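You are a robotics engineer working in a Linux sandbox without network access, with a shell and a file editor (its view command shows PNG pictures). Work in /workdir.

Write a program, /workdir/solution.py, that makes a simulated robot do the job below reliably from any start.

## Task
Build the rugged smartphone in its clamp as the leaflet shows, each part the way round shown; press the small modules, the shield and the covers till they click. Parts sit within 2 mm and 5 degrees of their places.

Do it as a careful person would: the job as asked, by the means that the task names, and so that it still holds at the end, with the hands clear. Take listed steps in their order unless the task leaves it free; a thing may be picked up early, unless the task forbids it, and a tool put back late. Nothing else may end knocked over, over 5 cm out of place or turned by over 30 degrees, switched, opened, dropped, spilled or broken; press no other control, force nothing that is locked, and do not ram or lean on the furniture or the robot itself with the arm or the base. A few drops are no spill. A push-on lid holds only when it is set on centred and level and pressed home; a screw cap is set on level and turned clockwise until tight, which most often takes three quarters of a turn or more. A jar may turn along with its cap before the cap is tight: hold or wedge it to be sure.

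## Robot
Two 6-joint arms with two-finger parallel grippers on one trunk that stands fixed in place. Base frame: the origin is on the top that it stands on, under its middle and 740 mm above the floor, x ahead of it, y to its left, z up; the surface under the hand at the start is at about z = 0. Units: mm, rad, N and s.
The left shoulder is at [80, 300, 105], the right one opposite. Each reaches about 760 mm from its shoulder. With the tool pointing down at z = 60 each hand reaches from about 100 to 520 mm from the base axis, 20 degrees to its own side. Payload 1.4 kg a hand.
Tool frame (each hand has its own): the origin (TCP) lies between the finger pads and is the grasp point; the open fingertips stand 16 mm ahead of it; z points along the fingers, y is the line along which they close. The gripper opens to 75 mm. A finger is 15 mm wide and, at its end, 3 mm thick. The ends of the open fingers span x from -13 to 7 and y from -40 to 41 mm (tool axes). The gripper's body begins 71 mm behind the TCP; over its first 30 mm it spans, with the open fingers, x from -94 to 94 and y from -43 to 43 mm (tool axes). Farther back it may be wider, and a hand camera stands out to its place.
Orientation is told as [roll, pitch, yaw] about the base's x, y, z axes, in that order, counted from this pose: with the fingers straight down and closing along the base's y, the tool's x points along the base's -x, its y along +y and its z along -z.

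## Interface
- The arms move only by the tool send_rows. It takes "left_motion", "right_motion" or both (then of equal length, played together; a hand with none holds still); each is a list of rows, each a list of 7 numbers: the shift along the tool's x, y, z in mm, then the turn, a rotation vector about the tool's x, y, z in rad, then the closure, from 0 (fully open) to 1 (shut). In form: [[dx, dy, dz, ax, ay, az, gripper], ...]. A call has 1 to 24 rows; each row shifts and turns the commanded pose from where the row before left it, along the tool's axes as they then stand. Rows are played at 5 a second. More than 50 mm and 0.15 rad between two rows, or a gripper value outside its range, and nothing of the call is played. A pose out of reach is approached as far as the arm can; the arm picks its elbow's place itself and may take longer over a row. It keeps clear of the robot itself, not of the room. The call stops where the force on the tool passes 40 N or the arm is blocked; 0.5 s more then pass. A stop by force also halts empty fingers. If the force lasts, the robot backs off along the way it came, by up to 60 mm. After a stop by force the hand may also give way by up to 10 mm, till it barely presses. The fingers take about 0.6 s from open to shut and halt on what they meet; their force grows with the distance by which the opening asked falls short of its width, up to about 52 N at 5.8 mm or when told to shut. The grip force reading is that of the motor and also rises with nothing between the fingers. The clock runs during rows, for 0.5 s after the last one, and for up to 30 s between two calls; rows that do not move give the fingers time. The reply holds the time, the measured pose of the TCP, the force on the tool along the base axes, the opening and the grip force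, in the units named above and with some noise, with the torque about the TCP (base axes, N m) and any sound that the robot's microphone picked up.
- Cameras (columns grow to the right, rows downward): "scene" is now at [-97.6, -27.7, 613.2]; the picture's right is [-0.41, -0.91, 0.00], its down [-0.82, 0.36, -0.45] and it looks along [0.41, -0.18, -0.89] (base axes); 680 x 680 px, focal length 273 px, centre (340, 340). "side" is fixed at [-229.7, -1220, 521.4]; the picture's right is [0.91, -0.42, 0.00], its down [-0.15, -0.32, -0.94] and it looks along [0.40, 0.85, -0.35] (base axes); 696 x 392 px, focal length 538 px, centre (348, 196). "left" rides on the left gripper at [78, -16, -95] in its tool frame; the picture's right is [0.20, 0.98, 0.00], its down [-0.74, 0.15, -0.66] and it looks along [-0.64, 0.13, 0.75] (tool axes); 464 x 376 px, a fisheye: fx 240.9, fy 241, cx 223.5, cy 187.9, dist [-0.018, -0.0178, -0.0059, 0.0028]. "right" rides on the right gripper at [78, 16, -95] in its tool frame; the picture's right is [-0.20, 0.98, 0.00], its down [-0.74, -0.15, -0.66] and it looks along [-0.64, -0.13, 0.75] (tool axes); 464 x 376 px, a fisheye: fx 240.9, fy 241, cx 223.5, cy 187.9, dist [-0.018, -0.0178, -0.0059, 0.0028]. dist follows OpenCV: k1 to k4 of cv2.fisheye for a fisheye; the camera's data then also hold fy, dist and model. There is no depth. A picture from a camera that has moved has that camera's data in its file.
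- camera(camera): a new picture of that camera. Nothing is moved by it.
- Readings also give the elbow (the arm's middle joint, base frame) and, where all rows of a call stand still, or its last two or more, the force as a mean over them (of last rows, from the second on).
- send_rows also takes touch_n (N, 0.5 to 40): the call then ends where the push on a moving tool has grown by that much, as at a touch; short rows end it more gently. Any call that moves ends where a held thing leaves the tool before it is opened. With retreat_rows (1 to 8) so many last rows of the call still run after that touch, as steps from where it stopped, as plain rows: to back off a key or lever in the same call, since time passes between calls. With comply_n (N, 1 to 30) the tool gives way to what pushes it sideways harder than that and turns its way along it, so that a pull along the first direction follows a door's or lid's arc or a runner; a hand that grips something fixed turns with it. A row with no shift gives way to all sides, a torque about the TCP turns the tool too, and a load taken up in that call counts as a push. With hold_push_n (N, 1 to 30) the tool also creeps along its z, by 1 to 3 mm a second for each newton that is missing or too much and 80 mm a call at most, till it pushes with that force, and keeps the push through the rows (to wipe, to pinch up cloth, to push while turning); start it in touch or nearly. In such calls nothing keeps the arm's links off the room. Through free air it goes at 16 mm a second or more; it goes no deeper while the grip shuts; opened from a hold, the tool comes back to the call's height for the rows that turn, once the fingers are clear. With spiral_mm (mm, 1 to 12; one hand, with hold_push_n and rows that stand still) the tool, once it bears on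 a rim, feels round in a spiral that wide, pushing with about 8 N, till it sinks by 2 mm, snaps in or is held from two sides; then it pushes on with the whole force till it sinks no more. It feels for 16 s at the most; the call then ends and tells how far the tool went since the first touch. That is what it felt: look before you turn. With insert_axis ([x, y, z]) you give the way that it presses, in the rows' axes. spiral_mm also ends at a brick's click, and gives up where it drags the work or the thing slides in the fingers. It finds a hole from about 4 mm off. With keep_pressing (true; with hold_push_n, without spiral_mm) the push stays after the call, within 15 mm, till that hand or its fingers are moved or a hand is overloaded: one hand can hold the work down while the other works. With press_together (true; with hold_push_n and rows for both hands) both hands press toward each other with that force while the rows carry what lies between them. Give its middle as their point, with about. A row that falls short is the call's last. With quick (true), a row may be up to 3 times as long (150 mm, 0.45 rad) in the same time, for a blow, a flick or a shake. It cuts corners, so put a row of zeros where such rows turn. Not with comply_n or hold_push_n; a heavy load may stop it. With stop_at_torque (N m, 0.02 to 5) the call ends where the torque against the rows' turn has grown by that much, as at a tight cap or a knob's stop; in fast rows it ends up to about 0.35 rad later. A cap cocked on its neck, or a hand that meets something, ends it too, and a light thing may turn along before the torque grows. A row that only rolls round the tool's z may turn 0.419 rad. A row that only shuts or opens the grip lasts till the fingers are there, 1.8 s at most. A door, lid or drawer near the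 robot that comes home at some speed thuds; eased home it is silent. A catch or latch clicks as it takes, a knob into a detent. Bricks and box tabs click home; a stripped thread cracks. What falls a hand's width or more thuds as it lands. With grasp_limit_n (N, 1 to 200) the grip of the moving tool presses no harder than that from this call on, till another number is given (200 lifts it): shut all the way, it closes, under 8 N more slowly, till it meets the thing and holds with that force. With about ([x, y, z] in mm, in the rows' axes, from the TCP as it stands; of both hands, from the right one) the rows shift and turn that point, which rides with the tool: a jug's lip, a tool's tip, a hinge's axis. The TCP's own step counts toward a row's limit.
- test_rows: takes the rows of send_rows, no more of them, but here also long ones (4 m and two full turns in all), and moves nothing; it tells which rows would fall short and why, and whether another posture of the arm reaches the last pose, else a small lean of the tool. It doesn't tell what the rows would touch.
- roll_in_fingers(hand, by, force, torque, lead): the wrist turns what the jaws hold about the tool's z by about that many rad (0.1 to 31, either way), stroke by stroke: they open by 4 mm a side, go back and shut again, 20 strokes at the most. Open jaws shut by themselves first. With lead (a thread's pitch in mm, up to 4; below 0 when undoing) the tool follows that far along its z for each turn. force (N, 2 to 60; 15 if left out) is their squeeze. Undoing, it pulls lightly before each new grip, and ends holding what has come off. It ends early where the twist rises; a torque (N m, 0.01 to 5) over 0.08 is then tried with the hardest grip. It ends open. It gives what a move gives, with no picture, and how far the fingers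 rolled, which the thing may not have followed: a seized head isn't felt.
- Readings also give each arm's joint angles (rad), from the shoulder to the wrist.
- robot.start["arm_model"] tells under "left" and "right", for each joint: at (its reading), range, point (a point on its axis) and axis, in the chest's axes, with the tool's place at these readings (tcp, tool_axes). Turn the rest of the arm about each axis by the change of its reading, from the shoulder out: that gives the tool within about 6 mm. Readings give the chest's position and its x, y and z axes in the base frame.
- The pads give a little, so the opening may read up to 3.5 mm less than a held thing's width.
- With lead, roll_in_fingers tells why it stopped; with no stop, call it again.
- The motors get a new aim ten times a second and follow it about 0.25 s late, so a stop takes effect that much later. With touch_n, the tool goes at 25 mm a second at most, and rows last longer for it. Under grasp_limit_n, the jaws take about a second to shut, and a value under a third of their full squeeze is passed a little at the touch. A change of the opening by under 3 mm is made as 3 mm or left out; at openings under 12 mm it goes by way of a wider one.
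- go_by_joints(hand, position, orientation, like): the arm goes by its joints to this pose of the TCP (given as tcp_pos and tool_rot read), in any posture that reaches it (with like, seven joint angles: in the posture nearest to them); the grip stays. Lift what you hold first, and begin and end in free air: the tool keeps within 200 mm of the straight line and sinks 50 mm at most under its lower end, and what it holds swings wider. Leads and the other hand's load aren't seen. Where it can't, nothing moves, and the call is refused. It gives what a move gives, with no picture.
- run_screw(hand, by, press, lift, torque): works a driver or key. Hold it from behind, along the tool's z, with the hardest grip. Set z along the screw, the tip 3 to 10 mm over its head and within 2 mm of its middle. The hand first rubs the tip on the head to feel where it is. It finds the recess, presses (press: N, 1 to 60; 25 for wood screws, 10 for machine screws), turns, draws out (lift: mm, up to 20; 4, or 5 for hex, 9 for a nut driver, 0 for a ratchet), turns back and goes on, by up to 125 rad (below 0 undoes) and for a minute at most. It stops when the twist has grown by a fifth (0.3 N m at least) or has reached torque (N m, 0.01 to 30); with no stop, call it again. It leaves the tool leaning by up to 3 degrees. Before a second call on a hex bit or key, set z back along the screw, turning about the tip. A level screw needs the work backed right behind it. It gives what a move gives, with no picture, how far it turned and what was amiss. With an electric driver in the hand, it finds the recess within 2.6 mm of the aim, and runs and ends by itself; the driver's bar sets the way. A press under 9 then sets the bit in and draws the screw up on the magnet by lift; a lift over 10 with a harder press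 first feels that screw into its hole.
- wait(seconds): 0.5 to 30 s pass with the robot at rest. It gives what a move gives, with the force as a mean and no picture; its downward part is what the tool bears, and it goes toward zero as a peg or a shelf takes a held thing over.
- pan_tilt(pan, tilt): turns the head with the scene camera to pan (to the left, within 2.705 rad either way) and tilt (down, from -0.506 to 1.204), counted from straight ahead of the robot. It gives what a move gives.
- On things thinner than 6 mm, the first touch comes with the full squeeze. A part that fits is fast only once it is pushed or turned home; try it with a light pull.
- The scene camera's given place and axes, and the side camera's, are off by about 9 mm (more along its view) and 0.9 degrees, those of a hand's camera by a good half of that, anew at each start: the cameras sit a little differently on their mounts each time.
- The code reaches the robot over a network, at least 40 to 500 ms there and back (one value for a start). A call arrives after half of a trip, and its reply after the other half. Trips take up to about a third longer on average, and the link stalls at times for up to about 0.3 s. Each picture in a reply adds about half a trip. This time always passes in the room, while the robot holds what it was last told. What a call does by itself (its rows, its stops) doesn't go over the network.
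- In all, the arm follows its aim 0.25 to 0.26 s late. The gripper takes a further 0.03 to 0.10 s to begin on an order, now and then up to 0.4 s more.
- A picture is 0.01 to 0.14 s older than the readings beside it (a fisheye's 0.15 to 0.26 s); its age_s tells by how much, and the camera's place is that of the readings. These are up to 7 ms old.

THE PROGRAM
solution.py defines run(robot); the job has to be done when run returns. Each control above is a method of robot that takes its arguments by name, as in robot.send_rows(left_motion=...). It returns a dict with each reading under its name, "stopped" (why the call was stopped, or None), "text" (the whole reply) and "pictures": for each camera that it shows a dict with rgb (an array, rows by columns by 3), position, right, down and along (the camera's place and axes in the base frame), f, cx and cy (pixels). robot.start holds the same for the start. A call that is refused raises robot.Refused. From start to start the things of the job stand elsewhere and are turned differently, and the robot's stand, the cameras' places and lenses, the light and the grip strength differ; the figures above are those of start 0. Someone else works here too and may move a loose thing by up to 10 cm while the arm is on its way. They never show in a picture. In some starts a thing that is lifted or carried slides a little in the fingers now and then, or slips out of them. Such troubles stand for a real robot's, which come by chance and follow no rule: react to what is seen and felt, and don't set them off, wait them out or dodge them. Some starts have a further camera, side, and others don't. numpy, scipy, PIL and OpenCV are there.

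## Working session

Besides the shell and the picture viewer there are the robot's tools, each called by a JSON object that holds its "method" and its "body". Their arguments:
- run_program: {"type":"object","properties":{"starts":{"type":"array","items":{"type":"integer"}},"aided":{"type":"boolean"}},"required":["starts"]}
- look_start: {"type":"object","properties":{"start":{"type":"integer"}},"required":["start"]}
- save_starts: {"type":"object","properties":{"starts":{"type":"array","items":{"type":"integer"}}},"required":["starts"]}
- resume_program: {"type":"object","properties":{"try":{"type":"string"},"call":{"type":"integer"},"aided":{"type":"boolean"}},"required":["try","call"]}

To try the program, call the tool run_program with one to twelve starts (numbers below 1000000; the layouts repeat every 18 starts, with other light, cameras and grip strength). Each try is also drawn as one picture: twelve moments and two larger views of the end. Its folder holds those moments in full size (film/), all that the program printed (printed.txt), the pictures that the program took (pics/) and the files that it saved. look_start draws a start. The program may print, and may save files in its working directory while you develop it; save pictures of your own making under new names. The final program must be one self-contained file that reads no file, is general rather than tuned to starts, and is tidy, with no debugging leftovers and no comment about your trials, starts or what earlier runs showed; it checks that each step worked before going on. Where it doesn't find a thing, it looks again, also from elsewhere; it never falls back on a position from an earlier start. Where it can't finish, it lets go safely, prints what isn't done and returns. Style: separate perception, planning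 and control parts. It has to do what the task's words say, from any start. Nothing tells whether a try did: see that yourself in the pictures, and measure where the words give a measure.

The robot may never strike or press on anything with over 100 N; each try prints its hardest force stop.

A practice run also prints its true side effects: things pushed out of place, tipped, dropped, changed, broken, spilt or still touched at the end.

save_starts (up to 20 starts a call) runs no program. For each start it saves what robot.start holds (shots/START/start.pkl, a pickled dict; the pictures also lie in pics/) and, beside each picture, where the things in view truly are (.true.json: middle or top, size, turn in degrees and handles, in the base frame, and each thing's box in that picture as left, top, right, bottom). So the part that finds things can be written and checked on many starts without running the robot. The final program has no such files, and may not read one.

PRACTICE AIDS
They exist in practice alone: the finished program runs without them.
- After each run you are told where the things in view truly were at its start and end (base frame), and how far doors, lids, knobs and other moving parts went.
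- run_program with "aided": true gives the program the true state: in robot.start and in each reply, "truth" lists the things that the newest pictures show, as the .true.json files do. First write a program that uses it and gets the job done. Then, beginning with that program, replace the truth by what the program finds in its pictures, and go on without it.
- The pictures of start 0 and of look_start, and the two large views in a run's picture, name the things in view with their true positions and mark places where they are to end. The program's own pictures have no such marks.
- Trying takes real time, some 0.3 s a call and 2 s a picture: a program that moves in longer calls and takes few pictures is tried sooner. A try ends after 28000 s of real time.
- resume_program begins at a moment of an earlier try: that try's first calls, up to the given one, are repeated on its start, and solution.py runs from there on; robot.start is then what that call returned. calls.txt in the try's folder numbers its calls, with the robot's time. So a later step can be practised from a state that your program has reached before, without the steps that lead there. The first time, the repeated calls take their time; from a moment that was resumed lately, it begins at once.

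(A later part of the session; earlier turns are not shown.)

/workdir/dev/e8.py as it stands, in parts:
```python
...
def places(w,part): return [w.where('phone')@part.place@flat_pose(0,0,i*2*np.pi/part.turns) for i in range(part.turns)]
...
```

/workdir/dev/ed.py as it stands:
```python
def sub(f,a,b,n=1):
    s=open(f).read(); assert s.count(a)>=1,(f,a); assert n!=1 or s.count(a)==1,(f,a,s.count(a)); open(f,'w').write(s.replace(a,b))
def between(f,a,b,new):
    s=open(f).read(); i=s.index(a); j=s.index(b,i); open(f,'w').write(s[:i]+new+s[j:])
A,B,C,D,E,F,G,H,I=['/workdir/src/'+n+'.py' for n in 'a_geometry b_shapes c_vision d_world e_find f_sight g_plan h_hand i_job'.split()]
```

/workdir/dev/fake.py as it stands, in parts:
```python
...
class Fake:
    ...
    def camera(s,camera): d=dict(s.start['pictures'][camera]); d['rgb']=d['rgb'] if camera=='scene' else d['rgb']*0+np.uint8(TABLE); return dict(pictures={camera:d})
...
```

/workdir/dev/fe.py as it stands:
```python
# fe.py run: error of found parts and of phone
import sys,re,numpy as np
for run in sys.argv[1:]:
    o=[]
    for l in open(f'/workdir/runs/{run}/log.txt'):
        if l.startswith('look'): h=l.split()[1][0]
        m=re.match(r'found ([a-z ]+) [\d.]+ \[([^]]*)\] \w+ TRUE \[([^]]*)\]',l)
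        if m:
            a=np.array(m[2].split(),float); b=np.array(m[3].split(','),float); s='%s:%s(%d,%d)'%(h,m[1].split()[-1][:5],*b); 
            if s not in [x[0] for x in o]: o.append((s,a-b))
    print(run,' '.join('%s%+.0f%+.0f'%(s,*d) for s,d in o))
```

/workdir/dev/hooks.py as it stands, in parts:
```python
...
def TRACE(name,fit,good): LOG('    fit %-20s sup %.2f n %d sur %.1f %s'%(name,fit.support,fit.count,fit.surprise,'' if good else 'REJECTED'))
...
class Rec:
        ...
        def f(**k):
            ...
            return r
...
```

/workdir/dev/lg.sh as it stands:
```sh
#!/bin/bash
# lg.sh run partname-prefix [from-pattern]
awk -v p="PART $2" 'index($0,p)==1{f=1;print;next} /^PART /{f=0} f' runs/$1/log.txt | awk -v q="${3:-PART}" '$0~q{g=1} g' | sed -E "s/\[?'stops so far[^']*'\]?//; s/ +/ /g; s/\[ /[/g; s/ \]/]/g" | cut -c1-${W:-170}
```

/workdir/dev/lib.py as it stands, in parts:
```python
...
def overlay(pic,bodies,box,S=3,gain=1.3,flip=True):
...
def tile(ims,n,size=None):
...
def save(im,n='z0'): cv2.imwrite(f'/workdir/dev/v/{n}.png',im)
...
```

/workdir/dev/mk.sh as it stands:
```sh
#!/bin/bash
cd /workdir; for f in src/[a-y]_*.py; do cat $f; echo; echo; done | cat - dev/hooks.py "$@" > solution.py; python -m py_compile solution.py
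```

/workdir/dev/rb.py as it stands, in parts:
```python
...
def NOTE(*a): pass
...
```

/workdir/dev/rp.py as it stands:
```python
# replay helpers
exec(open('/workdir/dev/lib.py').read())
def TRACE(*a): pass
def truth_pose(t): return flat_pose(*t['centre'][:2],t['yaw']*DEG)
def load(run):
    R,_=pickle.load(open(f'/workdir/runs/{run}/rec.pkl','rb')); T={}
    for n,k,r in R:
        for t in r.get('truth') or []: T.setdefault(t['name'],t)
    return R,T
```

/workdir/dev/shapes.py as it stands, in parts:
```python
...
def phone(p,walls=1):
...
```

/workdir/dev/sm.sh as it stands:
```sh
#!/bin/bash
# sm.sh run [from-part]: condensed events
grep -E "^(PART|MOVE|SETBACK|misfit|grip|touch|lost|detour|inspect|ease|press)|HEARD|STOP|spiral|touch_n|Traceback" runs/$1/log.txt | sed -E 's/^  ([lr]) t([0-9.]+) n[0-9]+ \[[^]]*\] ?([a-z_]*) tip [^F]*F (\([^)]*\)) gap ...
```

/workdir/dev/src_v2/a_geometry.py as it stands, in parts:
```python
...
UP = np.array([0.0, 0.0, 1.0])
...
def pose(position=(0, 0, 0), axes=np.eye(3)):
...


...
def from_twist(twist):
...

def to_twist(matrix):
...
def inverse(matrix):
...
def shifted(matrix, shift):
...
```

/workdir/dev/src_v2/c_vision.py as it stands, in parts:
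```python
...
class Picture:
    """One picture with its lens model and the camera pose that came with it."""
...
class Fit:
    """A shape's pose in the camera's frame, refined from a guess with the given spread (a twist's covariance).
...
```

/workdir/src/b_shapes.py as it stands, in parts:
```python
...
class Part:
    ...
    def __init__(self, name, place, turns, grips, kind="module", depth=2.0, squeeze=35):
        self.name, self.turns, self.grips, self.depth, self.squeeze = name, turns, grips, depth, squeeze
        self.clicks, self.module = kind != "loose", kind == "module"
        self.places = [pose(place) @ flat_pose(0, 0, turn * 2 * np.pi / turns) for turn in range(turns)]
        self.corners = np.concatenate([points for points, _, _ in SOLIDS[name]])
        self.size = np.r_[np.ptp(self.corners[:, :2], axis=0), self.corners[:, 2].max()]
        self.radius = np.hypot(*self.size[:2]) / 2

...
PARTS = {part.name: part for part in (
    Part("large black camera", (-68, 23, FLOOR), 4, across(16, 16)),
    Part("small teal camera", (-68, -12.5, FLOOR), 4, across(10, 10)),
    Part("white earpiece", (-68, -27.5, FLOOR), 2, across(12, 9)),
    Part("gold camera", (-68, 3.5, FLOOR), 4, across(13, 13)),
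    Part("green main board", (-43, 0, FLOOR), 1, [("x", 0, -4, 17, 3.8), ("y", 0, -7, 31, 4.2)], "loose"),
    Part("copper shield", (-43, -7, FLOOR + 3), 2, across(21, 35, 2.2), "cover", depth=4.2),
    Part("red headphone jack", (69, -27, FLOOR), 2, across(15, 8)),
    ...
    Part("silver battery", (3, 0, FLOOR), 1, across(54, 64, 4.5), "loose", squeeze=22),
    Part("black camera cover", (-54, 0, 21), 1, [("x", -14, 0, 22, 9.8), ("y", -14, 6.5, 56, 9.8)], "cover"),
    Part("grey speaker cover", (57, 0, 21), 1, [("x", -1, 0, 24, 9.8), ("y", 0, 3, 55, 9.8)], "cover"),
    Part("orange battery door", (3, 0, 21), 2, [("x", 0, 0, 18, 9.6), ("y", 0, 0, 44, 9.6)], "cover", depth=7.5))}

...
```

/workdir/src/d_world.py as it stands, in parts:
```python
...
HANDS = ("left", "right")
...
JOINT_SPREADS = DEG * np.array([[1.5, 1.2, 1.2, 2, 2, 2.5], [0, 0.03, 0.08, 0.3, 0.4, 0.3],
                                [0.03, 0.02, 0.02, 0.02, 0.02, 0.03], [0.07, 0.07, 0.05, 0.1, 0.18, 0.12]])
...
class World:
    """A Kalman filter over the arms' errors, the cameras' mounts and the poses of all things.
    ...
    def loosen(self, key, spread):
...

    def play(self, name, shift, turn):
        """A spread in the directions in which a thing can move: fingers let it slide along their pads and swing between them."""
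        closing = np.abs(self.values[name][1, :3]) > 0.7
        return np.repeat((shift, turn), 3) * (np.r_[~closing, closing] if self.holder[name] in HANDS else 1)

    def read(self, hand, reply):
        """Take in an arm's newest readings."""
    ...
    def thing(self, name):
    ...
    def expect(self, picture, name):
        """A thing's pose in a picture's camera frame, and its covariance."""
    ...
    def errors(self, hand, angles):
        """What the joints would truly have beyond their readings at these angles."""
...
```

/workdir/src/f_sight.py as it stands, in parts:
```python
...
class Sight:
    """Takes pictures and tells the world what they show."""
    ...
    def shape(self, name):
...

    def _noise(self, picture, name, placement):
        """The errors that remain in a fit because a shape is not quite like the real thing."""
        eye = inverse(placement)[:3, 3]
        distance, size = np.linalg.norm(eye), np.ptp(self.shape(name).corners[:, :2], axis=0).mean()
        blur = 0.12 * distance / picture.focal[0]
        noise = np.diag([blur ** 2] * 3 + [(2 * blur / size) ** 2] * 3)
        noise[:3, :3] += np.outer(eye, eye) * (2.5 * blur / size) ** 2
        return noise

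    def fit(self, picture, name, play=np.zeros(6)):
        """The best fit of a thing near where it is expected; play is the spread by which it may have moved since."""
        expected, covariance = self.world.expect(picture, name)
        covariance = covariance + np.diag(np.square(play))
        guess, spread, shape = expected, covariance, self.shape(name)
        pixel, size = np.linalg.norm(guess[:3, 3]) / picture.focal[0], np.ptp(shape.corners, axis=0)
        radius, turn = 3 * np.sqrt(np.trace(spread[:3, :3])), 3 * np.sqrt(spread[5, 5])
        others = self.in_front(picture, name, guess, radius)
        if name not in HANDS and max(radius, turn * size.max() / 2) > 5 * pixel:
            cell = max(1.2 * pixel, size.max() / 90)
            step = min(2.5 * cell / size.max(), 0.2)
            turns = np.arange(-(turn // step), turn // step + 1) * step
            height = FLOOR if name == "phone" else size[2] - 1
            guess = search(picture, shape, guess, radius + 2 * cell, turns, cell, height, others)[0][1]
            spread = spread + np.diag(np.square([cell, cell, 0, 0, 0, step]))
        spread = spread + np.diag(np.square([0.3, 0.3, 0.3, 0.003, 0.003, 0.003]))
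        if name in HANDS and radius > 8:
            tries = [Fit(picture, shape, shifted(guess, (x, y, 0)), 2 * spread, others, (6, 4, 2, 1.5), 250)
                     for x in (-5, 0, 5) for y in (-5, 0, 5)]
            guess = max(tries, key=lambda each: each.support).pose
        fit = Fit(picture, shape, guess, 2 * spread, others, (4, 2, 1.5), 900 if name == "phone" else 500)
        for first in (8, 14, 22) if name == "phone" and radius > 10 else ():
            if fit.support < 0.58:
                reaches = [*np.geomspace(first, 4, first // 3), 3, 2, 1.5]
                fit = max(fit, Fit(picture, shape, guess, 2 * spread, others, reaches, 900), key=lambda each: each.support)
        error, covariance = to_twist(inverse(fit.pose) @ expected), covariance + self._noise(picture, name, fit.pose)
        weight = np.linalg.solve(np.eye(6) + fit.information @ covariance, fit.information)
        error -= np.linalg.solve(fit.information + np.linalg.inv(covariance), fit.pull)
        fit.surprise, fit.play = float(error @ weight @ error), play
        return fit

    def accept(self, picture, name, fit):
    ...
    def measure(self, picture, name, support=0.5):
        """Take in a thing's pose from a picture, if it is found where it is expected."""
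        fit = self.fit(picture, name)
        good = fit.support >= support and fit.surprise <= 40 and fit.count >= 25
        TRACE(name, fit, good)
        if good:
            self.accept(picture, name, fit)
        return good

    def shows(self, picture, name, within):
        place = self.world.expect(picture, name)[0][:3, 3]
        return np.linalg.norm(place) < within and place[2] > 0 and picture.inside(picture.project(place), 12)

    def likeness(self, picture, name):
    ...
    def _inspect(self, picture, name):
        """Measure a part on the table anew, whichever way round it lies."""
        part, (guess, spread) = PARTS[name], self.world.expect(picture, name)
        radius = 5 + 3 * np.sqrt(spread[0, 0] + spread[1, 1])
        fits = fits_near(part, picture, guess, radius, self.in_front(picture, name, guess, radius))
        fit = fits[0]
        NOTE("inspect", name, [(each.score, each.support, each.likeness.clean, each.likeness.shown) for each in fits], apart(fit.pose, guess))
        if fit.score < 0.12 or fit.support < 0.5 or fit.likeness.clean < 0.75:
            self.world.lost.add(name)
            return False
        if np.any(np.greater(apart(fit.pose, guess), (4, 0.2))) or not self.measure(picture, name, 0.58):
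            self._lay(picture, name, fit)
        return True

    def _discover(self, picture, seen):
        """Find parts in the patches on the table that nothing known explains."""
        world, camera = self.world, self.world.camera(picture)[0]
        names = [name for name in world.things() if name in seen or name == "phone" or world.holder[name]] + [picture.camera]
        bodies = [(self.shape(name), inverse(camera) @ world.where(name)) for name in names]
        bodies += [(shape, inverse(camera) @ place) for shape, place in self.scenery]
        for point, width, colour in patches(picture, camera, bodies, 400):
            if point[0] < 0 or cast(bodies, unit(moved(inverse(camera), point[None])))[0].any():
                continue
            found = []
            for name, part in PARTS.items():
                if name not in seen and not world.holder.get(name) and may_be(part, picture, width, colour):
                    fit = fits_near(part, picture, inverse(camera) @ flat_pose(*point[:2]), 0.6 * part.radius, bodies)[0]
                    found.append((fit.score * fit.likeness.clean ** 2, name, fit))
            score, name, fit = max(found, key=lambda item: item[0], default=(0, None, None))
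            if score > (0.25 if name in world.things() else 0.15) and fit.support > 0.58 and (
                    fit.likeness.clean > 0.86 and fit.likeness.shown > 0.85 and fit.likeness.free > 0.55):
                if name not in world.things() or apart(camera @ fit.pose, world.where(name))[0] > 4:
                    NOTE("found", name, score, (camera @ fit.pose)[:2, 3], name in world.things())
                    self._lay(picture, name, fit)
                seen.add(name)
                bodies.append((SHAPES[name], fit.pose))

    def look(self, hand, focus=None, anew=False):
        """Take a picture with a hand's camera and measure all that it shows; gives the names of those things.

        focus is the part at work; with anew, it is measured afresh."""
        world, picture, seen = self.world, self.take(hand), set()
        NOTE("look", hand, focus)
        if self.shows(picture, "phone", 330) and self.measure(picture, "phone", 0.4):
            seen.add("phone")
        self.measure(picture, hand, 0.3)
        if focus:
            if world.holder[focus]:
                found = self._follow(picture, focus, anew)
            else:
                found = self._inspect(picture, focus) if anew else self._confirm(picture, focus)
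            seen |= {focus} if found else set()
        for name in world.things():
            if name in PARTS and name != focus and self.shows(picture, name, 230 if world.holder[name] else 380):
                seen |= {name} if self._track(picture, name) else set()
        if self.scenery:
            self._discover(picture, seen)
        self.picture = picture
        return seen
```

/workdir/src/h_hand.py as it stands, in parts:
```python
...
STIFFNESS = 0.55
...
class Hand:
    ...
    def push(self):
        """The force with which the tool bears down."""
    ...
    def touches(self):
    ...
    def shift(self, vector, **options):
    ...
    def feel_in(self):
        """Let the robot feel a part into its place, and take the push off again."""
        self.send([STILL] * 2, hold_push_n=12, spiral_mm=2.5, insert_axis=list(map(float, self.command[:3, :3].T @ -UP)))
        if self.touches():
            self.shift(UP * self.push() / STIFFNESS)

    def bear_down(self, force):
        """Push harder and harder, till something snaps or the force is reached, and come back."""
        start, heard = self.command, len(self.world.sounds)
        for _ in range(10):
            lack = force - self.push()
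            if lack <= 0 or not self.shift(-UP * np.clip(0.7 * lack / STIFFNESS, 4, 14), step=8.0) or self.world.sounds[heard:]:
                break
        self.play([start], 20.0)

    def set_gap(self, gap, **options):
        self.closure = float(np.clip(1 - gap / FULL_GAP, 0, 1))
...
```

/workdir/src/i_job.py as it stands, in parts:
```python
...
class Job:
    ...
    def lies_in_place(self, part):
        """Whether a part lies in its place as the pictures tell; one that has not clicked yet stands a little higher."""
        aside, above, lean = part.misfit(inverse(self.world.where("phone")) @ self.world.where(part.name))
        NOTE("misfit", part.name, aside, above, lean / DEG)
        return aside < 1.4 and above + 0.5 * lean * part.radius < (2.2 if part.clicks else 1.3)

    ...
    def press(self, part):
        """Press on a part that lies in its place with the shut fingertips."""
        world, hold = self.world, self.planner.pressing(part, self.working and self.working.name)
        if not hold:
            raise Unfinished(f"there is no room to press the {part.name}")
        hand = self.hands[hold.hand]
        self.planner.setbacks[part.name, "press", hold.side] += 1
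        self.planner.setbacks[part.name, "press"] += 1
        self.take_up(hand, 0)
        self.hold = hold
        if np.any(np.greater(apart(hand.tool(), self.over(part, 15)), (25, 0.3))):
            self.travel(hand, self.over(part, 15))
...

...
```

```bash
cd /workdir && cat > /tmp/e4.py <<'E'
exec(open('/workdir/dev/ed.py').read())
between(F,'    def _noise(self','    def fit(self','''    def _noise(self, picture, name, placement):
        """The errors that remain in a fit because a shape is not quite like the real thing.

        On the phone, whose edges get mixed up with a part's own, the part's distance and lean are less sure."""
        eye = inverse(placement)[:3, 3]
        distance, size = np.linalg.norm(eye), np.ptp(self.shape(name).corners[:, :2], axis=0).mean()
        blur, vague = 0.12 * distance / picture.focal[0], 0.002
        if name in PARTS and 10 < (self.world.camera(picture)[0] @ placement)[2, 3] < PARTS[name].places[0][2, 3] + 9:
            vague = 0.016 if PARTS[name].lid else 0.005
        noise = np.diag([blur ** 2] * 3 + [(2 * blur / size) ** 2 + vague ** 2] * 2 + [(2 * blur / size) ** 2])
        noise[:3, :3] += np.outer(eye, eye) * ((2.5 * blur / size) ** 2 + vague ** 2)
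        return noise

''')
sub(F,"        fit.surprise, fit.play = float(error @ weight @ error), play\n","        fit.surprise, fit.play, fit.blind = float(error @ weight @ error), play, radius > 10\n")
sub(F,'''    def shows(self''','''    def _locate(self, picture):
        """Measure the phone. It is not to be mistaken, so where a clear fit surprises, the arm is to blame."""
        fit = self.fit(picture, "phone")
        clear = fit.support > 0.55 and fit.count > 400
        TRACE("phone", fit, True)
        if clear and fit.surprise > 20:
            self.world.doubt(picture.camera, fit.surprise > 120)
        elif not clear and (fit.blind or fit.support < 0.4 or fit.surprise > 40 or fit.count < 25):
            return False
        self.accept(picture, "phone", fit)
        return True

    def shows(self''')
sub(F,'''and self.measure(picture, "phone", 0.4):
            seen.add("phone")
        self.measure(picture, hand, 0.3)
''','''and self._locate(picture):
            seen.add("phone")
        if world.gaps[hand] > 3:
            self.measure(picture, hand, 0.3)
''')
sub(F,"fit.likeness.clean < 0.75:","fit.likeness.clean < (0.5 if part.lid else 0.75):")
sub(F,"fit.likeness.clean > 0.86 and fit.likeness.shown > 0.85 and fit.likeness.free > 0.55):","fit.likeness.clean > (0.65 if PARTS[name].lid else 0.86) and fit.likeness.shown > 0.85 and fit.likeness.free > 0.55):")
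sub(D,'''    def play(self, name''','''    def doubt(self, hand, wholly=False):
        """Trust less what is known of an arm's drift, which a push or a jolt changes, or of all its errors."""
        self.loosen((hand, "joints"), (JOINT_SPREADS * np.array([0.5 * wholly] * 3 + [0.7])[:, None]).ravel())

    def play(self, name''')
sub(B,'''        self.clicks, self.module = kind != "loose", kind == "module"
''','''        self.clicks, self.module, self.lid = kind != "loose", kind == "module", kind == "lid"
''')
s=open(B).read(); s=s.replace('9.8)], "cover")','9.8)], "lid")').replace('9.6)], "cover"','9.6)], "lid"').replace('2.2), "cover"','2.2), "shield"'); open(B,'w').write(s)
sub(H,'''        if self.touches():
            self.shift(UP * self.push() / STIFFNESS)
''','''        if self.touches():
            self.shift(UP * self.push() / STIFFNESS)
        self.world.doubt(self.name)
''')
sub(H,'''        self.play([start], 20.0)
''','''        self.play([start], 20.0)
        self.world.doubt(self.name)
''')
sub(I,'''        return aside < 1.4 and above''','''        if part.lid:
            return aside < 2.2 and above + 0.5 * lean * part.radius < 4
        return aside < 1.4 and above''')
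E
python /tmp/e4.py && dev/mk.sh && OMP_NUM_THREADS=1 timeout 500 python dev/fake.py 3 2>&1 | tail -3 | cut -c1-100; grep -n '"lid"\|"shield"' src/b_shapes.py | cut -c1-80
```

```text
Stopped: the phone could not be made out from near by. Not done: large black camera, small teal came
calls 24 pics 8 cpu 5
4.985466480255127 24
92:        self.clicks, self.module, self.lid = kind != "loose", kind == "module
120:    Part("copper shield", (-43, -7, FLOOR + 3), 2, across(21, 35, 2.2), "shi
127:    Part("black camera cover", (-54, 0, 21), 1, [("x", -14, 0, 22, 9.8), ("y
128:    Part("grey speaker cover", (57, 0, 21), 1, [("x", -1, 0, 24, 9.8), ("y",
129:    Part("orange battery door", (3, 0, 21), 2, [("x", 0, 0, 18, 9.6), ("y", 
```

{"method": "run_program", "body": {"starts": [37,38,40,41,42], "aided": true}}

```text
start 37: the program ran to its end; ended at 1236 s after 712 calls; force stops 0; side effects: none; picture: runs/019_start37/film.png
truly, at the start (base frame, mm): green main board middle [128.0, 168.0, 4.0], turned 86.0 degrees; silver battery middle [303.0, 325.0, 5.0], turned 86.0 degrees; large black camera middle [377.0, 208.0, 4.0], turned -62.0 degrees; gold camera middle [219.0, 167.0, 4.0], turned 7.0 degrees; small teal camera middle [385.0, 63.0, 4.0], turned 86.0 degrees; white earpiece middle [298.0, 137.0, 4.0], turned 38.0 degrees; loudspeaker middle [179.0, 75.0, 4.0], turned 15.0 degrees; blue charging module middle [272.0, -253.0, 4.0], turned -155.0 degrees; yellow card reader middle [220.0, -312.0, 3.0], turned -167.0 degrees; silver buzzer middle [170.0, -59.0, 3.0], turned 61.0 degrees; red headphone jack middle [359.0, 23.0, 4.0], turned 16.0 degrees; black camera cover middle [311.0, -165.0, 7.0], turned 8.0 degrees; grey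 speaker cover middle [324.0, -372.0, 7.0], turned 87.0 degrees; orange battery door middle [187.0, -231.0, 7.0], turned 131.0 degrees; copper shield middle [199.0, 293.0, 3.0], turned 34.0 degrees; leaflet middle [524.0, 0.0, 133.0], turned -90.0 degrees
truly, at the end (base frame, mm): green main board middle [275.0, 43.0, 22.0], turned -90.0 degrees; silver battery middle [275.0, -3.0, 23.0], turned -90.0 degrees; large black camera middle [298.0, 68.0, 23.0], turned -90.0 degrees; gold camera middle [278.0, 68.0, 23.0], turned 91.0 degrees; small teal camera middle [262.0, 68.0, 23.0], turned 90.0 degrees; white earpiece middle [247.0, 68.0, 22.0], turned 90.0 degrees; loudspeaker middle [295.0, -56.0, 22.0], turned -90.0 degrees; blue charging module middle [268.0, -70.0, 22.0], turned -90.0 degrees; yellow card reader middle [270.0, -46.0, 21.0], turned 90.0 degrees; silver buzzer middle [249.0, -47.0, 21.0], turned 91.0 degrees; red headphone jack middle [248.0, -69.0, 22.0], turned -90.0 degrees; black camera cover middle [275.0, 54.0, 28.0], turned -91.0 degrees; grey speaker cover middle [275.0, -57.0, 28.0], turned -91.0 degrees; orange battery door middle [275.0, -3.0, 28.0], turned -91.0 degrees; copper shield middle [268.0, 43.0, 24.0], turned -90.0 degrees
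The phone is built.
calls 713 pics 197 cpu 199

start 38: the program ran to its end; ended at 1128 s after 713 calls; force stops 0; side effects: none; picture: runs/019_start38/film.png
truly, at the start (base frame, mm): green main board middle [306.0, 23.0, 4.0], turned -35.0 degrees; silver battery middle [378.0, 258.0, 5.0], turned 152.0 degrees; large black camera middle [427.0, 456.0, 4.0], turned 39.0 degrees; gold camera middle [435.0, 54.0, 4.0], turned -167.0 degrees; small teal camera middle [219.0, 19.0, 4.0], turned -147.0 degrees; white earpiece middle [227.0, 457.0, 4.0], turned 57.0 degrees; loudspeaker middle [447.0, 108.0, 4.0], turned 142.0 degrees; blue charging module middle [370.0, -94.0, 4.0], turned -178.0 degrees; yellow card reader middle [440.0, -36.0, 3.0], turned -139.0 degrees; silver buzzer middle [221.0, 102.0, 3.0], turned 122.0 degrees; red headphone jack middle [306.0, 215.0, 4.0], turned 79.0 degrees; black camera cover middle [186.0, -127.0, 7.0], turned 48.0 degrees; grey speaker cover middle [378.0, -183.0, 7.0], turned -151.0 degrees; orange battery door middle [411.0, -294.0, 7.0], turned -153.0 degrees; copper shield middle [259.0, 219.0, 3.0], turned -20.0 degrees; leaflet middle [600.0, -20.0, 133.0], turned -92.0 degrees
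truly, at the end (base frame, mm): green main board middle [375.0, 93.0, 22.0], turned -90.0 degrees; silver battery middle [375.0, 47.0, 23.0], turned -90.0 degrees; large black camera middle [398.0, 118.0, 23.0], turned 180.0 degrees; white earpiece middle [347.0, 118.0, 22.0], turned -91.0 degrees; loudspeaker middle [395.0, -6.0, 22.0], turned -90.0 degrees; blue charging module middle [368.0, -20.0, 22.0], turned -90.0 degrees; silver buzzer middle [349.0, 3.0, 21.0], turned 90.0 degrees; red headphone jack middle [348.0, -19.0, 22.0], turned 90.0 degrees; black camera cover middle [375.0, 104.0, 28.0], turned -90.0 degrees; grey speaker cover middle [375.0, -7.0, 28.0], turned -89.0 degrees; orange battery door middle [375.0, 47.0, 28.0], turned 90.0 degrees; copper shield middle [368.0, 93.0, 24.0], turned -91.0 degrees
The phone is built.
calls 714 pics 192 cpu 170

start 40: the program ran to its end; ended at 1330 s after 889 calls; force stops 0; side effects: none; picture: runs/019_start40/film.png
truly, at the start (base frame, mm): green main board middle [253.0, 162.0, 4.0], turned 46.0 degrees; silver battery middle [376.0, 225.0, 5.0], turned 105.0 degrees; large black camera middle [225.0, 97.0, 4.0], turned -171.0 degrees; gold camera middle [482.0, 27.0, 4.0], turned 28.0 degrees; small teal camera middle [224.0, 316.0, 4.0], turned 154.0 degrees; white earpiece middle [467.0, 163.0, 4.0], turned -58.0 degrees; loudspeaker middle [390.0, -232.0, 4.0], turned 153.0 degrees; blue charging module middle [415.0, -187.0, 4.0], turned -98.0 degrees; yellow card reader middle [502.0, -212.0, 3.0], turned 102.0 degrees; silver buzzer middle [275.0, -25.0, 3.0], turned -161.0 degrees; red headphone jack middle [364.0, 163.0, 4.0], turned 131.0 degrees; black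 camera cover middle [484.0, -318.0, 7.0], turned -151.0 degrees; grey speaker cover middle [236.0, -320.0, 7.0], turned -54.0 degrees; orange battery door middle [202.0, -198.0, 7.0], turned -25.0 degrees; copper shield middle [339.0, 112.0, 3.0], turned -89.0 degrees; leaflet middle [607.0, 26.0, 133.0], turned -90.0 degrees
truly, at the end (base frame, mm): green main board middle [375.0, -7.0, 22.0], turned -90.0 degrees; silver battery middle [375.0, -53.0, 23.0], turned -90.0 degrees; large black camera middle [398.0, 18.0, 23.0], turned 180.0 degrees; gold camera middle [378.0, 18.0, 23.0], turned 88.0 degrees; small teal camera middle [362.0, 18.0, 23.0], turned 180.0 degrees; white earpiece middle [347.0, 18.0, 22.0], turned -90.0 degrees; loudspeaker middle [395.0, -106.0, 22.0], turned 90.0 degrees; blue charging module middle [368.0, -120.0, 22.0], turned -90.0 degrees; yellow card reader middle [370.0, -96.0, 21.0], turned -180.0 degrees; silver buzzer middle [349.0, -97.0, 21.0], turned -90.0 degrees; red headphone jack middle [348.0, -119.0, 22.0], turned -91.0 degrees; black camera cover middle [375.0, 4.0, 28.0], turned -90.0 degrees; grey speaker cover middle [375.0, -107.0, 28.0], turned -90.0 degrees; orange battery door middle [375.0, -53.0, 28.0], turned 90.0 degrees; copper shield middle [368.0, -7.0, 24.0], turned -90.0 degrees
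The phone is built.
calls 890 pics 222 cpu 208

start 41: the program ran to its end; ended at 646 s after 395 calls; force stops 0; side effects: none; picture: runs/019_start41/film.png
truly, at the start (base frame, mm): green main board middle [282.0, 366.0, 4.0], turned 103.0 degrees; silver battery middle [337.0, 502.0, 5.0], turned -130.0 degrees; large black camera middle [127.0, 163.0, 4.0], turned 102.0 degrees; gold camera middle [167.0, 192.0, 4.0], turned 34.0 degrees; small teal camera middle [429.0, 232.0, 4.0], turned 173.0 degrees; loudspeaker middle [206.0, -215.0, 4.0], turned 161.0 degrees; blue charging module middle [153.0, -214.0, 4.0], turned 69.0 degrees; yellow card reader middle [198.0, -162.0, 3.0], turned 98.0 degrees; silver buzzer middle [251.0, 136.0, 3.0], turned -176.0 degrees; red headphone jack middle [375.0, 261.0, 4.0], turned -44.0 degrees; black camera cover middle [313.0, -147.0, 7.0], turned -74.0 degrees; grey speaker cover middle [64.0, 108.0, 7.0], turned 0.0 degrees; orange battery door middle [223.0, -48.0, 7.0], turned 165.0 degrees; copper shield middle [388.0, 67.0, 3.0], turned 10.0 degrees; leaflet middle [562.0, 24.0, 133.0], turned -91.0 degrees
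truly, at the end (base frame, mm): green main board middle [282.0, 366.0, 4.0], turned 103.0 degrees; silver battery middle [337.0, 502.0, 5.0], turned -130.0 degrees; large black camera middle [171.0, 5.0, 4.0], turned 90.0 degrees; gold camera middle [167.0, 192.0, 4.0], turned 34.0 degrees; small teal camera middle [429.0, 232.0, 4.0], turned 173.0 degrees; white earpiece middle [218.0, 154.0, 4.0], turned -131.0 degrees; loudspeaker middle [206.0, -215.0, 4.0], turned 161.0 degrees; blue charging module middle [153.0, -214.0, 4.0], turned 69.0 degrees; yellow card reader middle [198.0, -162.0, 3.0], turned 98.0 degrees; silver buzzer middle [251.0, 136.0, 3.0], turned -176.0 degrees; red headphone jack middle [375.0, 261.0, 4.0], turned -44.0 degrees; black camera cover middle [313.0, -147.0, 7.0], turned -74.0 degrees; grey speaker cover middle [64.0, 108.0, 7.0], turned 0.0 degrees; orange battery door middle [223.0, -48.0, 7.0], turned 165.0 degrees; copper shield middle [388.0, 67.0, 3.0], turned 10.0 degrees
Setback: no good grip on the large black camera.
Setback: no good grip on the large black camera.
Setback: no good grip on the large black camera.
Setback: no good grip on the large black camera.
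Setback: no good grip on the large black camera.
Setback: no good grip on the large black camera.
Setback: the large black camera is not where it was.
Setback: no good grip on the large black camera.
Setback: no good grip on the large black camera.
Setback: no good grip on the large black camera.
Stopped: the large black camera would not go into its place. Not done: large black camera, small teal camera, white earpiece, gold camera, green main board, copper shield, red headphone jack, blue charging module, loudspeaker, silver buzzer, yellow card reader, silver battery, black camera cover, grey speaker cover, orange battery door
calls 396 pics 83 cpu 106

start 42: the program ran to its end; ended at 1531 s after 951 calls; force stops 0; side effects: none; picture: runs/019_start42/film.png
truly, at the start (base frame, mm): green main board middle [232.0, 315.0, 4.0], turned -167.0 degrees; silver battery middle [352.0, 315.0, 5.0], turned -125.0 degrees; large black camera middle [481.0, 213.0, 4.0], turned 89.0 degrees; gold camera middle [144.0, 19.0, 4.0], turned 41.0 degrees; small teal camera middle [516.0, 274.0, 4.0], turned 113.0 degrees; white earpiece middle [234.0, 384.0, 4.0], turned 19.0 degrees; loudspeaker middle [97.0, -185.0, 4.0], turned -16.0 degrees; blue charging module middle [382.0, -113.0, 4.0], turned 99.0 degrees; yellow card reader middle [178.0, -171.0, 3.0], turned -137.0 degrees; silver buzzer middle [225.0, 181.0, 3.0], turned -137.0 degrees; red headphone jack middle [385.0, 227.0, 4.0], turned 63.0 degrees; black camera cover middle [352.0, -277.0, 7.0], turned -178.0 degrees; grey speaker cover middle [128.0, -81.0, 7.0], turned -104.0 degrees; orange battery door middle [252.0, -395.0, 7.0], turned 121.0 degrees; copper shield middle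 [409.0, -42.0, 3.0], turned -91.0 degrees; leaflet middle [549.0, -58.0, 133.0], turned -88.0 degrees
truly, at the end (base frame, mm): green main board middle [325.0, 43.0, 22.0], turned -90.0 degrees; silver battery middle [325.0, -3.0, 23.0], turned -90.0 degrees; large black camera middle [348.0, 68.0, 23.0], turned -1.0 degrees; gold camera middle [328.0, 68.0, 23.0], turned 88.0 degrees; small teal camera middle [312.0, 68.0, 23.0], turned -3.0 degrees; white earpiece middle [297.0, 68.0, 22.0], turned -90.0 degrees; loudspeaker middle [345.0, -56.0, 22.0], turned -89.0 degrees; blue charging module middle [318.0, -70.0, 22.0], turned 90.0 degrees; yellow card reader middle [320.0, -46.0, 21.0], turned -180.0 degrees; silver buzzer middle [299.0, -47.0, 21.0], turned 90.0 degrees; red headphone jack middle [298.0, -69.0, 22.0], turned -90.0 degrees; black camera cover middle [325.0, 55.0, 28.0], turned -90.0 degrees; grey speaker cover middle [325.0, -57.0, 28.0], turned -91.0 degrees; orange battery door middle [325.0, -3.0, 28.0], turned -91.0 degrees; copper shield middle [318.0, 43.0, 24.0], turned -92.0 degrees
The phone is built.
calls 952 pics 236 cpu 227
```

```bash
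cd /workdir; W=110 dev/sm.sh 019_start41 | head -70; grep "fit phone" runs/019_start41/log.txt | head -14 | awk '{printf "%s/%d ", $4,$8}'; python dev/fe.py 019_start41
```

```text
PART large black camera
MOVE large black camera (left y 0) 0.00 place
insp ((0.28 0.68 1.00 1.00)) (4.21 0.02)
SETBACK no good grip
MOVE large black camera (left y 2) 0.00 place
insp ((0.38 0.76 1.00 1.00)) (5.81 0.01)
lost white earpiece TRUE [218, 154] yaw -131 tilt 0 z [0, 7]
SETBACK no good grip
MOVE large black camera (left y 0) 0.00 place
insp ((0.37 0.75 1.00 1.00)) (5.30 0.01)
SETBACK no good grip
detour 0.09 0.82
MOVE large black camera (right y 2) 0.00 spot
insp ((0.32 0.77 1.00 1.00)) (5.19 0.01)
touch 1.76
grip [-0.9 -0.23 -1.36] -1.00
grip [-0.41 -0.23 0.49] -1.00
lost white earpiece TRUE [218, 154] yaw -131 tilt 0 z [0, 7]
MOVE large black camera (left x 1) 0.00 place
insp ((0.36 0.79 1.00 1.00)) (4.90 0.01)
SETBACK no good grip
MOVE large black camera (left x 1) 0.00 place
insp ((0.40 0.80 1.00 1.00)) (0.98 0.00)
SETBACK no good grip
MOVE large black camera (left y 2) 0.00 place
insp ((0.38 0.75 1.00 1.00)) (8.14 0.00)
SETBACK no good grip
detour 0.02 1.62
MOVE large black camera (right x 3) 0.00 spot
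insp ((0.38 0.80 1.00 1.00)) (1.99 0.00)
touch -0.58
grip [0.22 -0.48 -0.83] -1.00
MOVE large black camera (left x 3) 0.00 place
insp ((0.00 0.03 1.00 1.00)) (9.04 0.44)
MOVE large black camera (left x 3) -0.48 place
insp ((0.01 0.22 0.61 1.00)) (15.12 0.09)
SETBACK the large black camera is not where it was
detour 2.73 3.54
MOVE large black camera (right y 2) -0.62 place
insp ((0.25 0.70 0.90 1.00)) (1.81 0.01)
touch 1.24
grip [-0.06 -0.29 -1.16] -1.00
grip [1.05 -0.36 0.59] -1.00
   r 425.5 spiral_mm (-0.80 -3.90 10.50)
mf 3.17 0.62 6.70 TRUE [348, 168] yaw 89 tilt 7 z [19, 30]
   r 467.7 spiral_mm (0.00 -4.40 12.10)
mf 2.57 0.19 1.16 TRUE [348, 168] yaw 89 tilt 2 z [19, 29]
   r 499.1 spiral_mm (-3.00 -7.90 9.20)
mf 1.50 1.62 1.93 TRUE [348, 171] yaw 90 tilt 4 z [19, 29]
   r 534.7 spiral_mm (-2.10 -4.70 11.20)
mf 1.03 1.36 1.54 TRUE [348, 168] yaw 90 tilt 2 z [19, 29]
   r 575.7 spiral_mm (-3.50 -6.70 10.40)
mf 2.38 1.93 0.36 TRUE [350, 171] yaw 89 tilt 0 z [20, 29]
MOVE large black camera (left x 3) 0.00 place
insp ((0.35 0.77 1.00 1.00)) (6.89 0.00)
SETBACK no good grip
MOVE large black camera (left x 3) 0.00 place
insp ((0.39 0.79 1.00 1.00)) (0.68 0.01)
SETBACK no good grip
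MOVE large black camera (left x 1) 0.00 place
insp ((0.42 0.78 1.00 1.00)) (4.09 0.00)
SETBACK no good grip
0.27/21 0.65/6 0.65/108 0.61/34 0.65/8 0.64/11 0.64/13 0.60/3 0.66/3 0.62/12 0.69/29 0.22/0 0.37/58 0.26/14 019_start41 r:door(223,-48)-3+1 r:reade(198,-162)-3-1 r:jack(375,261)-5+3 r:camer(429,232)-6+3 r:camer(127,163)-7+5 r:camer(167,192)-7+6 r:buzze(251,136)-4+6 r:earpi(218,154)-5+6 r:cover(313,-147)+3+2 r:louds(206,-215)+4-0 r:modul(153,-214)+3-1 l:batte(337,502)-13+2 l:board(282,366)-9+1 l:cover(64,108)-5+4 l:shiel(388,67)-4+8 l:camer(167,192)-6+5 l:camer(127,163)-4+4 l:door(223,-48)-8+6 l:earpi(218,154)-12+8 l:buzze(251,136)-12+9 l:reade(198,-162)-8-3 r:cover(64,108)-3+1 l:camer(73,-36)+10+10
```

```bash
cd /workdir && head -32 runs/019_start41/log.txt | sed -E 's/ +/ /g' | cut -c1-130; W=140 dev/lg.sh 019_start41 large | grep -vE "fit (small|gold|green|copper|red|blue|loud|silver|yellow|black|grey|orange|white)" | head -24
```

```text
 fit left sup 0.31 n 314 sur 4.5 REJECTED
 l t3.4 n9 [91.99 168.29 -24.33] tip [268.44 443.54 119.96] F (-1.20 -1.00 -1.50) gap 75.00 
 fit right sup 0.61 n 312 sur 1.4 
 r t6.8 n9 [92.36 -168.17 -16.78] tip [265.72 -439.91 118.81] F (0.00 -0.50 0.00) gap 75.00 
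phone 0.74 [320. 85.]
 l t11.3 n16 [-90.15 -344.59 15.2] tip [333.83 71.12 108.55] F (0.50 0.40 -0.20) gap 75.00 
look left None #7
 fit phone sup 0.27 n 667 sur 21.5 
 fit left sup 0.35 n 314 sur 5.2 
 l t14.8 n10 [12.27 11.12 29.81] tip [324.93 85.11 74.2] F (1.40 -1.00 -0.30) gap 75.00 
look left None #9
 fit phone sup 0.65 n 1090 sur 6.8 
 fit left sup 0.30 n 315 sur 17.2 REJECTED
 l t19.2 n16 [-0.74 -10.6 17.11] tip [320.72 80.68 74.21] F (1.50 0.10 -1.10) gap 75.00 
look left None #11
 fit phone sup 0.65 n 866 sur 108.4 
 fit left sup 0.33 n 315 sur 3.6 
 l t22.1 n10 [6.45 16.01 8.46] tip [320.82 84.57 58.3] F (1.30 -1.40 0.80) gap 75.00 
look left None #13
 fit phone sup 0.61 n 1077 sur 34.0 
 fit left sup 0.32 n 314 sur 7.1 
 l t26.2 n16 [69.57 350. -90.23] tip [264.57 443.06 118.98] F (-1.50 -0.60 -0.50) gap 75.00 
 r t31.4 n23 [-196.6 451.22 63.28] tip [316.15 103.62 105.54] F (-0.50 -2.60 -1.10) gap 75.00 
look right None #16
 fit phone sup 0.65 n 898 sur 8.7 
 fit right sup 0.58 n 312 sur 0.4 
 r t34.4 n10 [17.55 0.04 28.09] tip [306.2 99.79 76.86] F (0.50 -1.40 -0.80) gap 75.00 
look right None #18
 fit phone sup 0.64 n 878 sur 11.1 
 fit right sup 0.60 n 312 sur 0.3 
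 r t38.5 n16 [4.79 -8.15 -4.16] tip [312.08 96.35 72.12] F (0.10 1.90 0.60) gap 75.00 
look right None #20
PART large black camera
direct 0.02
 l t107.7 n1 [0. 0. 0.] tip [242.86 86.64 112.74] F (-1.60 1.80 -1.00) gap 28.00 
MOVE large black camera (left y 0) 0.00 place
 l t112.8 n22 [78.91 18.68 63.78] tip [120.99 168.86 41.03] F (0.00 -1.10 0.60) gap 28.00 
look left large black camera #46
 fit phone sup 0.22 n 709 sur 0.4 
 fit left sup 0.28 n 302 sur 350.9 REJECTED
inspect large black camera ((0.28 0.68 1.00 1.00)) (4.21 0.02)
 l t115.3 n2 [3.29 1.8 28.57] tip [120.37 166.01 15.07] F (0.20 -0.60 1.50) gap 28.00 
look left large black camera #48
 fit phone sup 0.37 n 830 sur 58.1 
 fit left sup 0.10 n 301 sur 77.2 REJECTED
 fit large black camera sup 0.66 n 229 sur 15.8 
 l t118.2 n1 [-2.08 -0.73 2.97] tip [121.6 164.77 12.57] F (-0.10 0.70 0.40) gap 28.00 
 l t119.0 n1 [-0.51 0.74 9.38] tip [121.51 164.78 6.3] F (-0.40 -0.80 7.10) gap 28.00 
 l t120.8 n2 [0.84 -0.49 -26.01] tip [121.43 164.56 30.44] F (-0.20 -0.40 -2.10) gap 28.00 
SETBACK no good grip on the large black camera
direct 0.02
MOVE large black camera (left y 2) 0.00 place
 l t126.7 n24 [4.17 -9.59 -30.03] tip [123.38 163.05 62.6] F (1.00 -1.60 -0.30) gap 28.00 
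 l t128.1 n4 [0.42 -1.87 23.32] tip [122.61 166.6 38.55] F (0.00 -0.50 0.90) gap 28.00 
look left large black camera #56
 fit left sup 0.19 n 302 sur 248.4 REJECTED
```

```bash
cd /workdir && cat > /tmp/a.py <<'E'
exec(open('/workdir/dev/rp.py').read())
R,V=pickle.load(open('/workdir/runs/019_start41/rec.pkl','rb')); st=R[0][2]; w=World(st); s=Sight(None,w); ims=[]
p=Picture(st['pictures']['left'],'left'); f=s.fit(p,'left'); G=w.expect(p,'left')[0]
for T in (G,f.pose): ims.append(overlay(p,[(s.shape('left'),T)],(0,0,464,376),1,1.3)[1])
v=V[0]; p=Picture(R[v[0]][2]['pictures']['left'],'left'); ims.append(overlay(p,[(s.shape('left'),v[4]['left'][0])],(0,0,464,376),1,1.3)[1])
save(tile(ims,3)); print(to_twist(f.pose@inverse(G)))
E
OMP_NUM_THREADS=1 python /tmp/a.py
```

```text
[ 3.06 -0.62  1.35 -0.02 -0.01  0.01]
```

View /workdir/dev/v/z0.png

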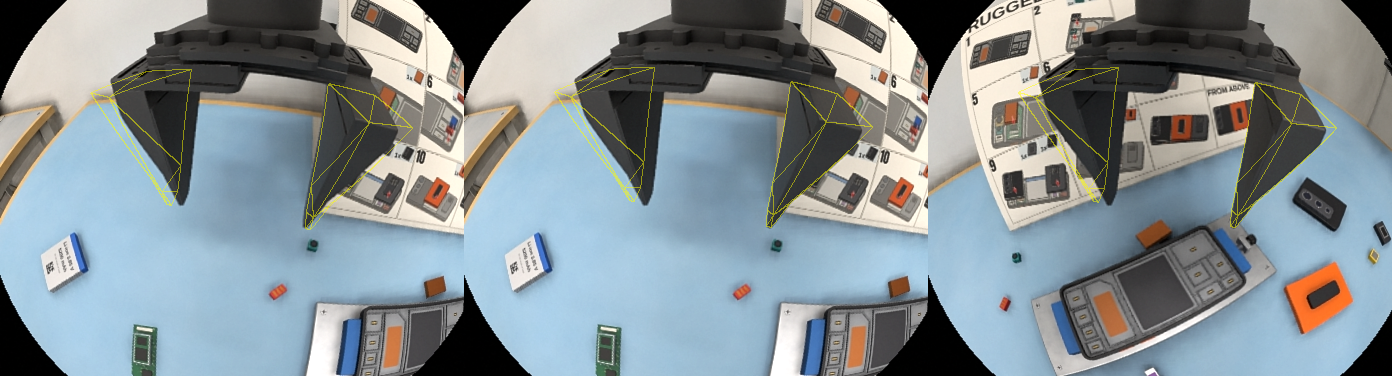

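```bash
cd /workdir && ls shots | wc -l; cat > dev/rf.py <<'E'
# first fit of the fingers, with extra random mount errors
exec(open('/workdir/dev/rp.py').read())
rng=np.random.default_rng(0); t0=time.time(); S=[];M=[]
sts=[pickle.load(open(f,'rb')) for f in sorted(glob.glob('/workdir/shots/*/start.pkl'))]+[pickle.load(open('/workdir/runs/019_start41/rec.pkl','rb'))[0][0][2]]
for st in sts:
    for h in HANDS:
        p=Picture(st['pictures'][h],h); o=[]
        for k in range(3):
            w=World(st); s=Sight(None,w); m0=w.values[h,'mount'].copy()
            if k: w.values[h,'mount']=m0@from_twist(rng.normal(size=6)*[3,3,6,.008,.008,.008])
            f=s.fit(p,h); o.append(f.support)
            if k==0: s.accept(p,h,f); M.append(to_twist(inverse(m0)@w.values[h,'mount']))
        S.append(o)
S=np.array(S); M=np.array(M); print(np.sort(S[:,0])[:8],np.sort(S[:,1:].ravel())[:12],S.size,time.time()-t0); print(M.std(0),np.abs(M).max(0),M[-2])
E
OMP_NUM_THREADS=1 python dev/rf.py; cat > /tmp/e5.py <<'E'
exec(open('/workdir/dev/ed.py').read())
sub(F,'''            tries = [Fit(picture, shape, shifted(guess, (x, y, 0)), 2 * spread, others, (6, 4, 2, 1.5), 250)
                     for x in (-5, 0, 5) for y in (-5, 0, 5)]
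''','''            tries = [Fit(picture, shape, shifted(guess, shift), 2 * spread, others, (10, 6, 4, 2, 1.5), 250)
                     for shift in itertools.product((-6, 0, 6), (-6, 0, 6), (-13, 0, 13))]
''')
E
python /tmp/e5.py;  OMP_NUM_THREADS=1 python dev/rf.py
```

```text
18
[0.31 0.45 0.47 0.5  0.5  0.51 0.51 0.52] [0.2  0.27 0.28 0.3  0.3  0.3  0.31 0.33 0.34 0.34 0.45 0.45] 114 17.724788188934326
[3.16 3.   6.43 0.01 0.01 0.  ] [ 6.71  8.19 11.92  0.01  0.02  0.01] [-2.09  0.03 -1.24  0.01  0.01 -0.01]
[0.45 0.47 0.49 0.5  0.51 0.52 0.52 0.54] [0.45 0.45 0.47 0.47 0.49 0.5  0.5  0.5  0.51 0.51 0.51 0.51] 114 57.17124104499817
[3.19 3.01 6.96 0.01 0.01 0.  ] [ 6.71  8.19 16.73  0.01  0.02  0.01] [  3.72   1.77 -16.73   0.    -0.01  -0.01]
```

```bash
cd /workdir && cat > /tmp/e6.py <<'E'
exec(open('/workdir/dev/ed.py').read())
sub(F,"        good = fit.support >= support and","        good = fit.support >= max(support, 0.42 * fit.blind) and")
E
python /tmp/e6.py; cat > dev/st.py <<'E'
# st.py run...: one line a run: what each part took (p pick, d detour, s spiral, S spiral that snapped/sank, b held press, P finger press, ! setback)
import sys,re,glob
for run in sorted(sum([glob.glob('/workdir/runs/'+a+'*') for a in sys.argv[1:]],[])):
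    o=''
    for l in open(run+'/log.txt'):
        if l.startswith('PART'): w=l.split()[1:]; o+=' '+{'camera':w[0][:3]+'C','cover':w[0][:3]+'V'}.get(w[-1],w[-1][:4])+':'
        elif l.startswith('MOVE'): o+='d' if 'spot' in l else 'p'
        elif 'spiral_mm' in l: o+='S' if 'STOP' in l else 's'
        elif l.startswith('bear'): o+='b'
        elif l.startswith('press'): o+='P'
        elif l.startswith('SETBACK'): o+='!' if 'slipped' not in l else 'X'
        elif l.startswith('barred'): o+='#'
        elif l.startswith('REFUSED'): o+='R'
        elif l.startswith('grip') and 0: o+='g'
        if 'HEARD' in l and 'snap' in l and 'spiral' not in l: o+='*'
        if 'HEARD' in l and 'snap' not in l: o+='<%s>'%l.split('HEARD')[1].strip()[:12]
        if 'STOP' in l and 'spiral' not in l and 'held thing' not in l: o+='[%s]'%l.split('STOP')[1][1:14]
        if 'REACH' in l: o+='r'
    print(run.split('_start')[1].ljust(3),o)
E
python dev/st.py 019; python - <<'E'
exec(open('/workdir/dev/ed.py').read())
sub(H,"        start, heard = self.command, len(self.world.sounds)\n","        start, heard = self.command, len(self.world.sounds)\n        NOTE(\"bear\")\n")
sub(I,"        hand = self.hands[hold.hand]\n        self.planner.setbacks[part.name, \"press\", hold.side]","        NOTE(\"press\", hold.side, hold.tilt)\n        hand = self.hands[hold.hand]\n        self.planner.setbacks[part.name, \"press\", hold.side]")
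E
```

```text
37   larC:pS smaC:pS earp:pS golC:pS boar:###prs shie:psssssps* jack:pS modu:pS loud:pS buzz:pS read:ps* batt:ps blaV:ps* greV:ps* door:pS*
38   larC:pS smaC:ps* earp:pS golC:ps* boar:ps shie:ps* jack:pS modu:pS loud:pssps* buzz:pS read:pS batt:ps blaV:dpS greV:psss* door:dpS*
40   larC:pS smaC:psssssps* earp:pS golC:ps* boar:ppps shie:ps* jack:dps* modu:pS loud:pS buzz:pS read:pS batt:dps blaV:ps* greV:pS door:pssss*
41   larC:p!p!#p!dp!p!p!dp##p!psssssp!p!p!
42   larC:pss* smaC:pS earp:ppS golC:ps* boar:ps shie:pSssssps* jack:ps* modu:ps* loud:##dps* buzz:pS read:pS batt:ps blaV:pss* greV:ps* door:pssssspS*
```

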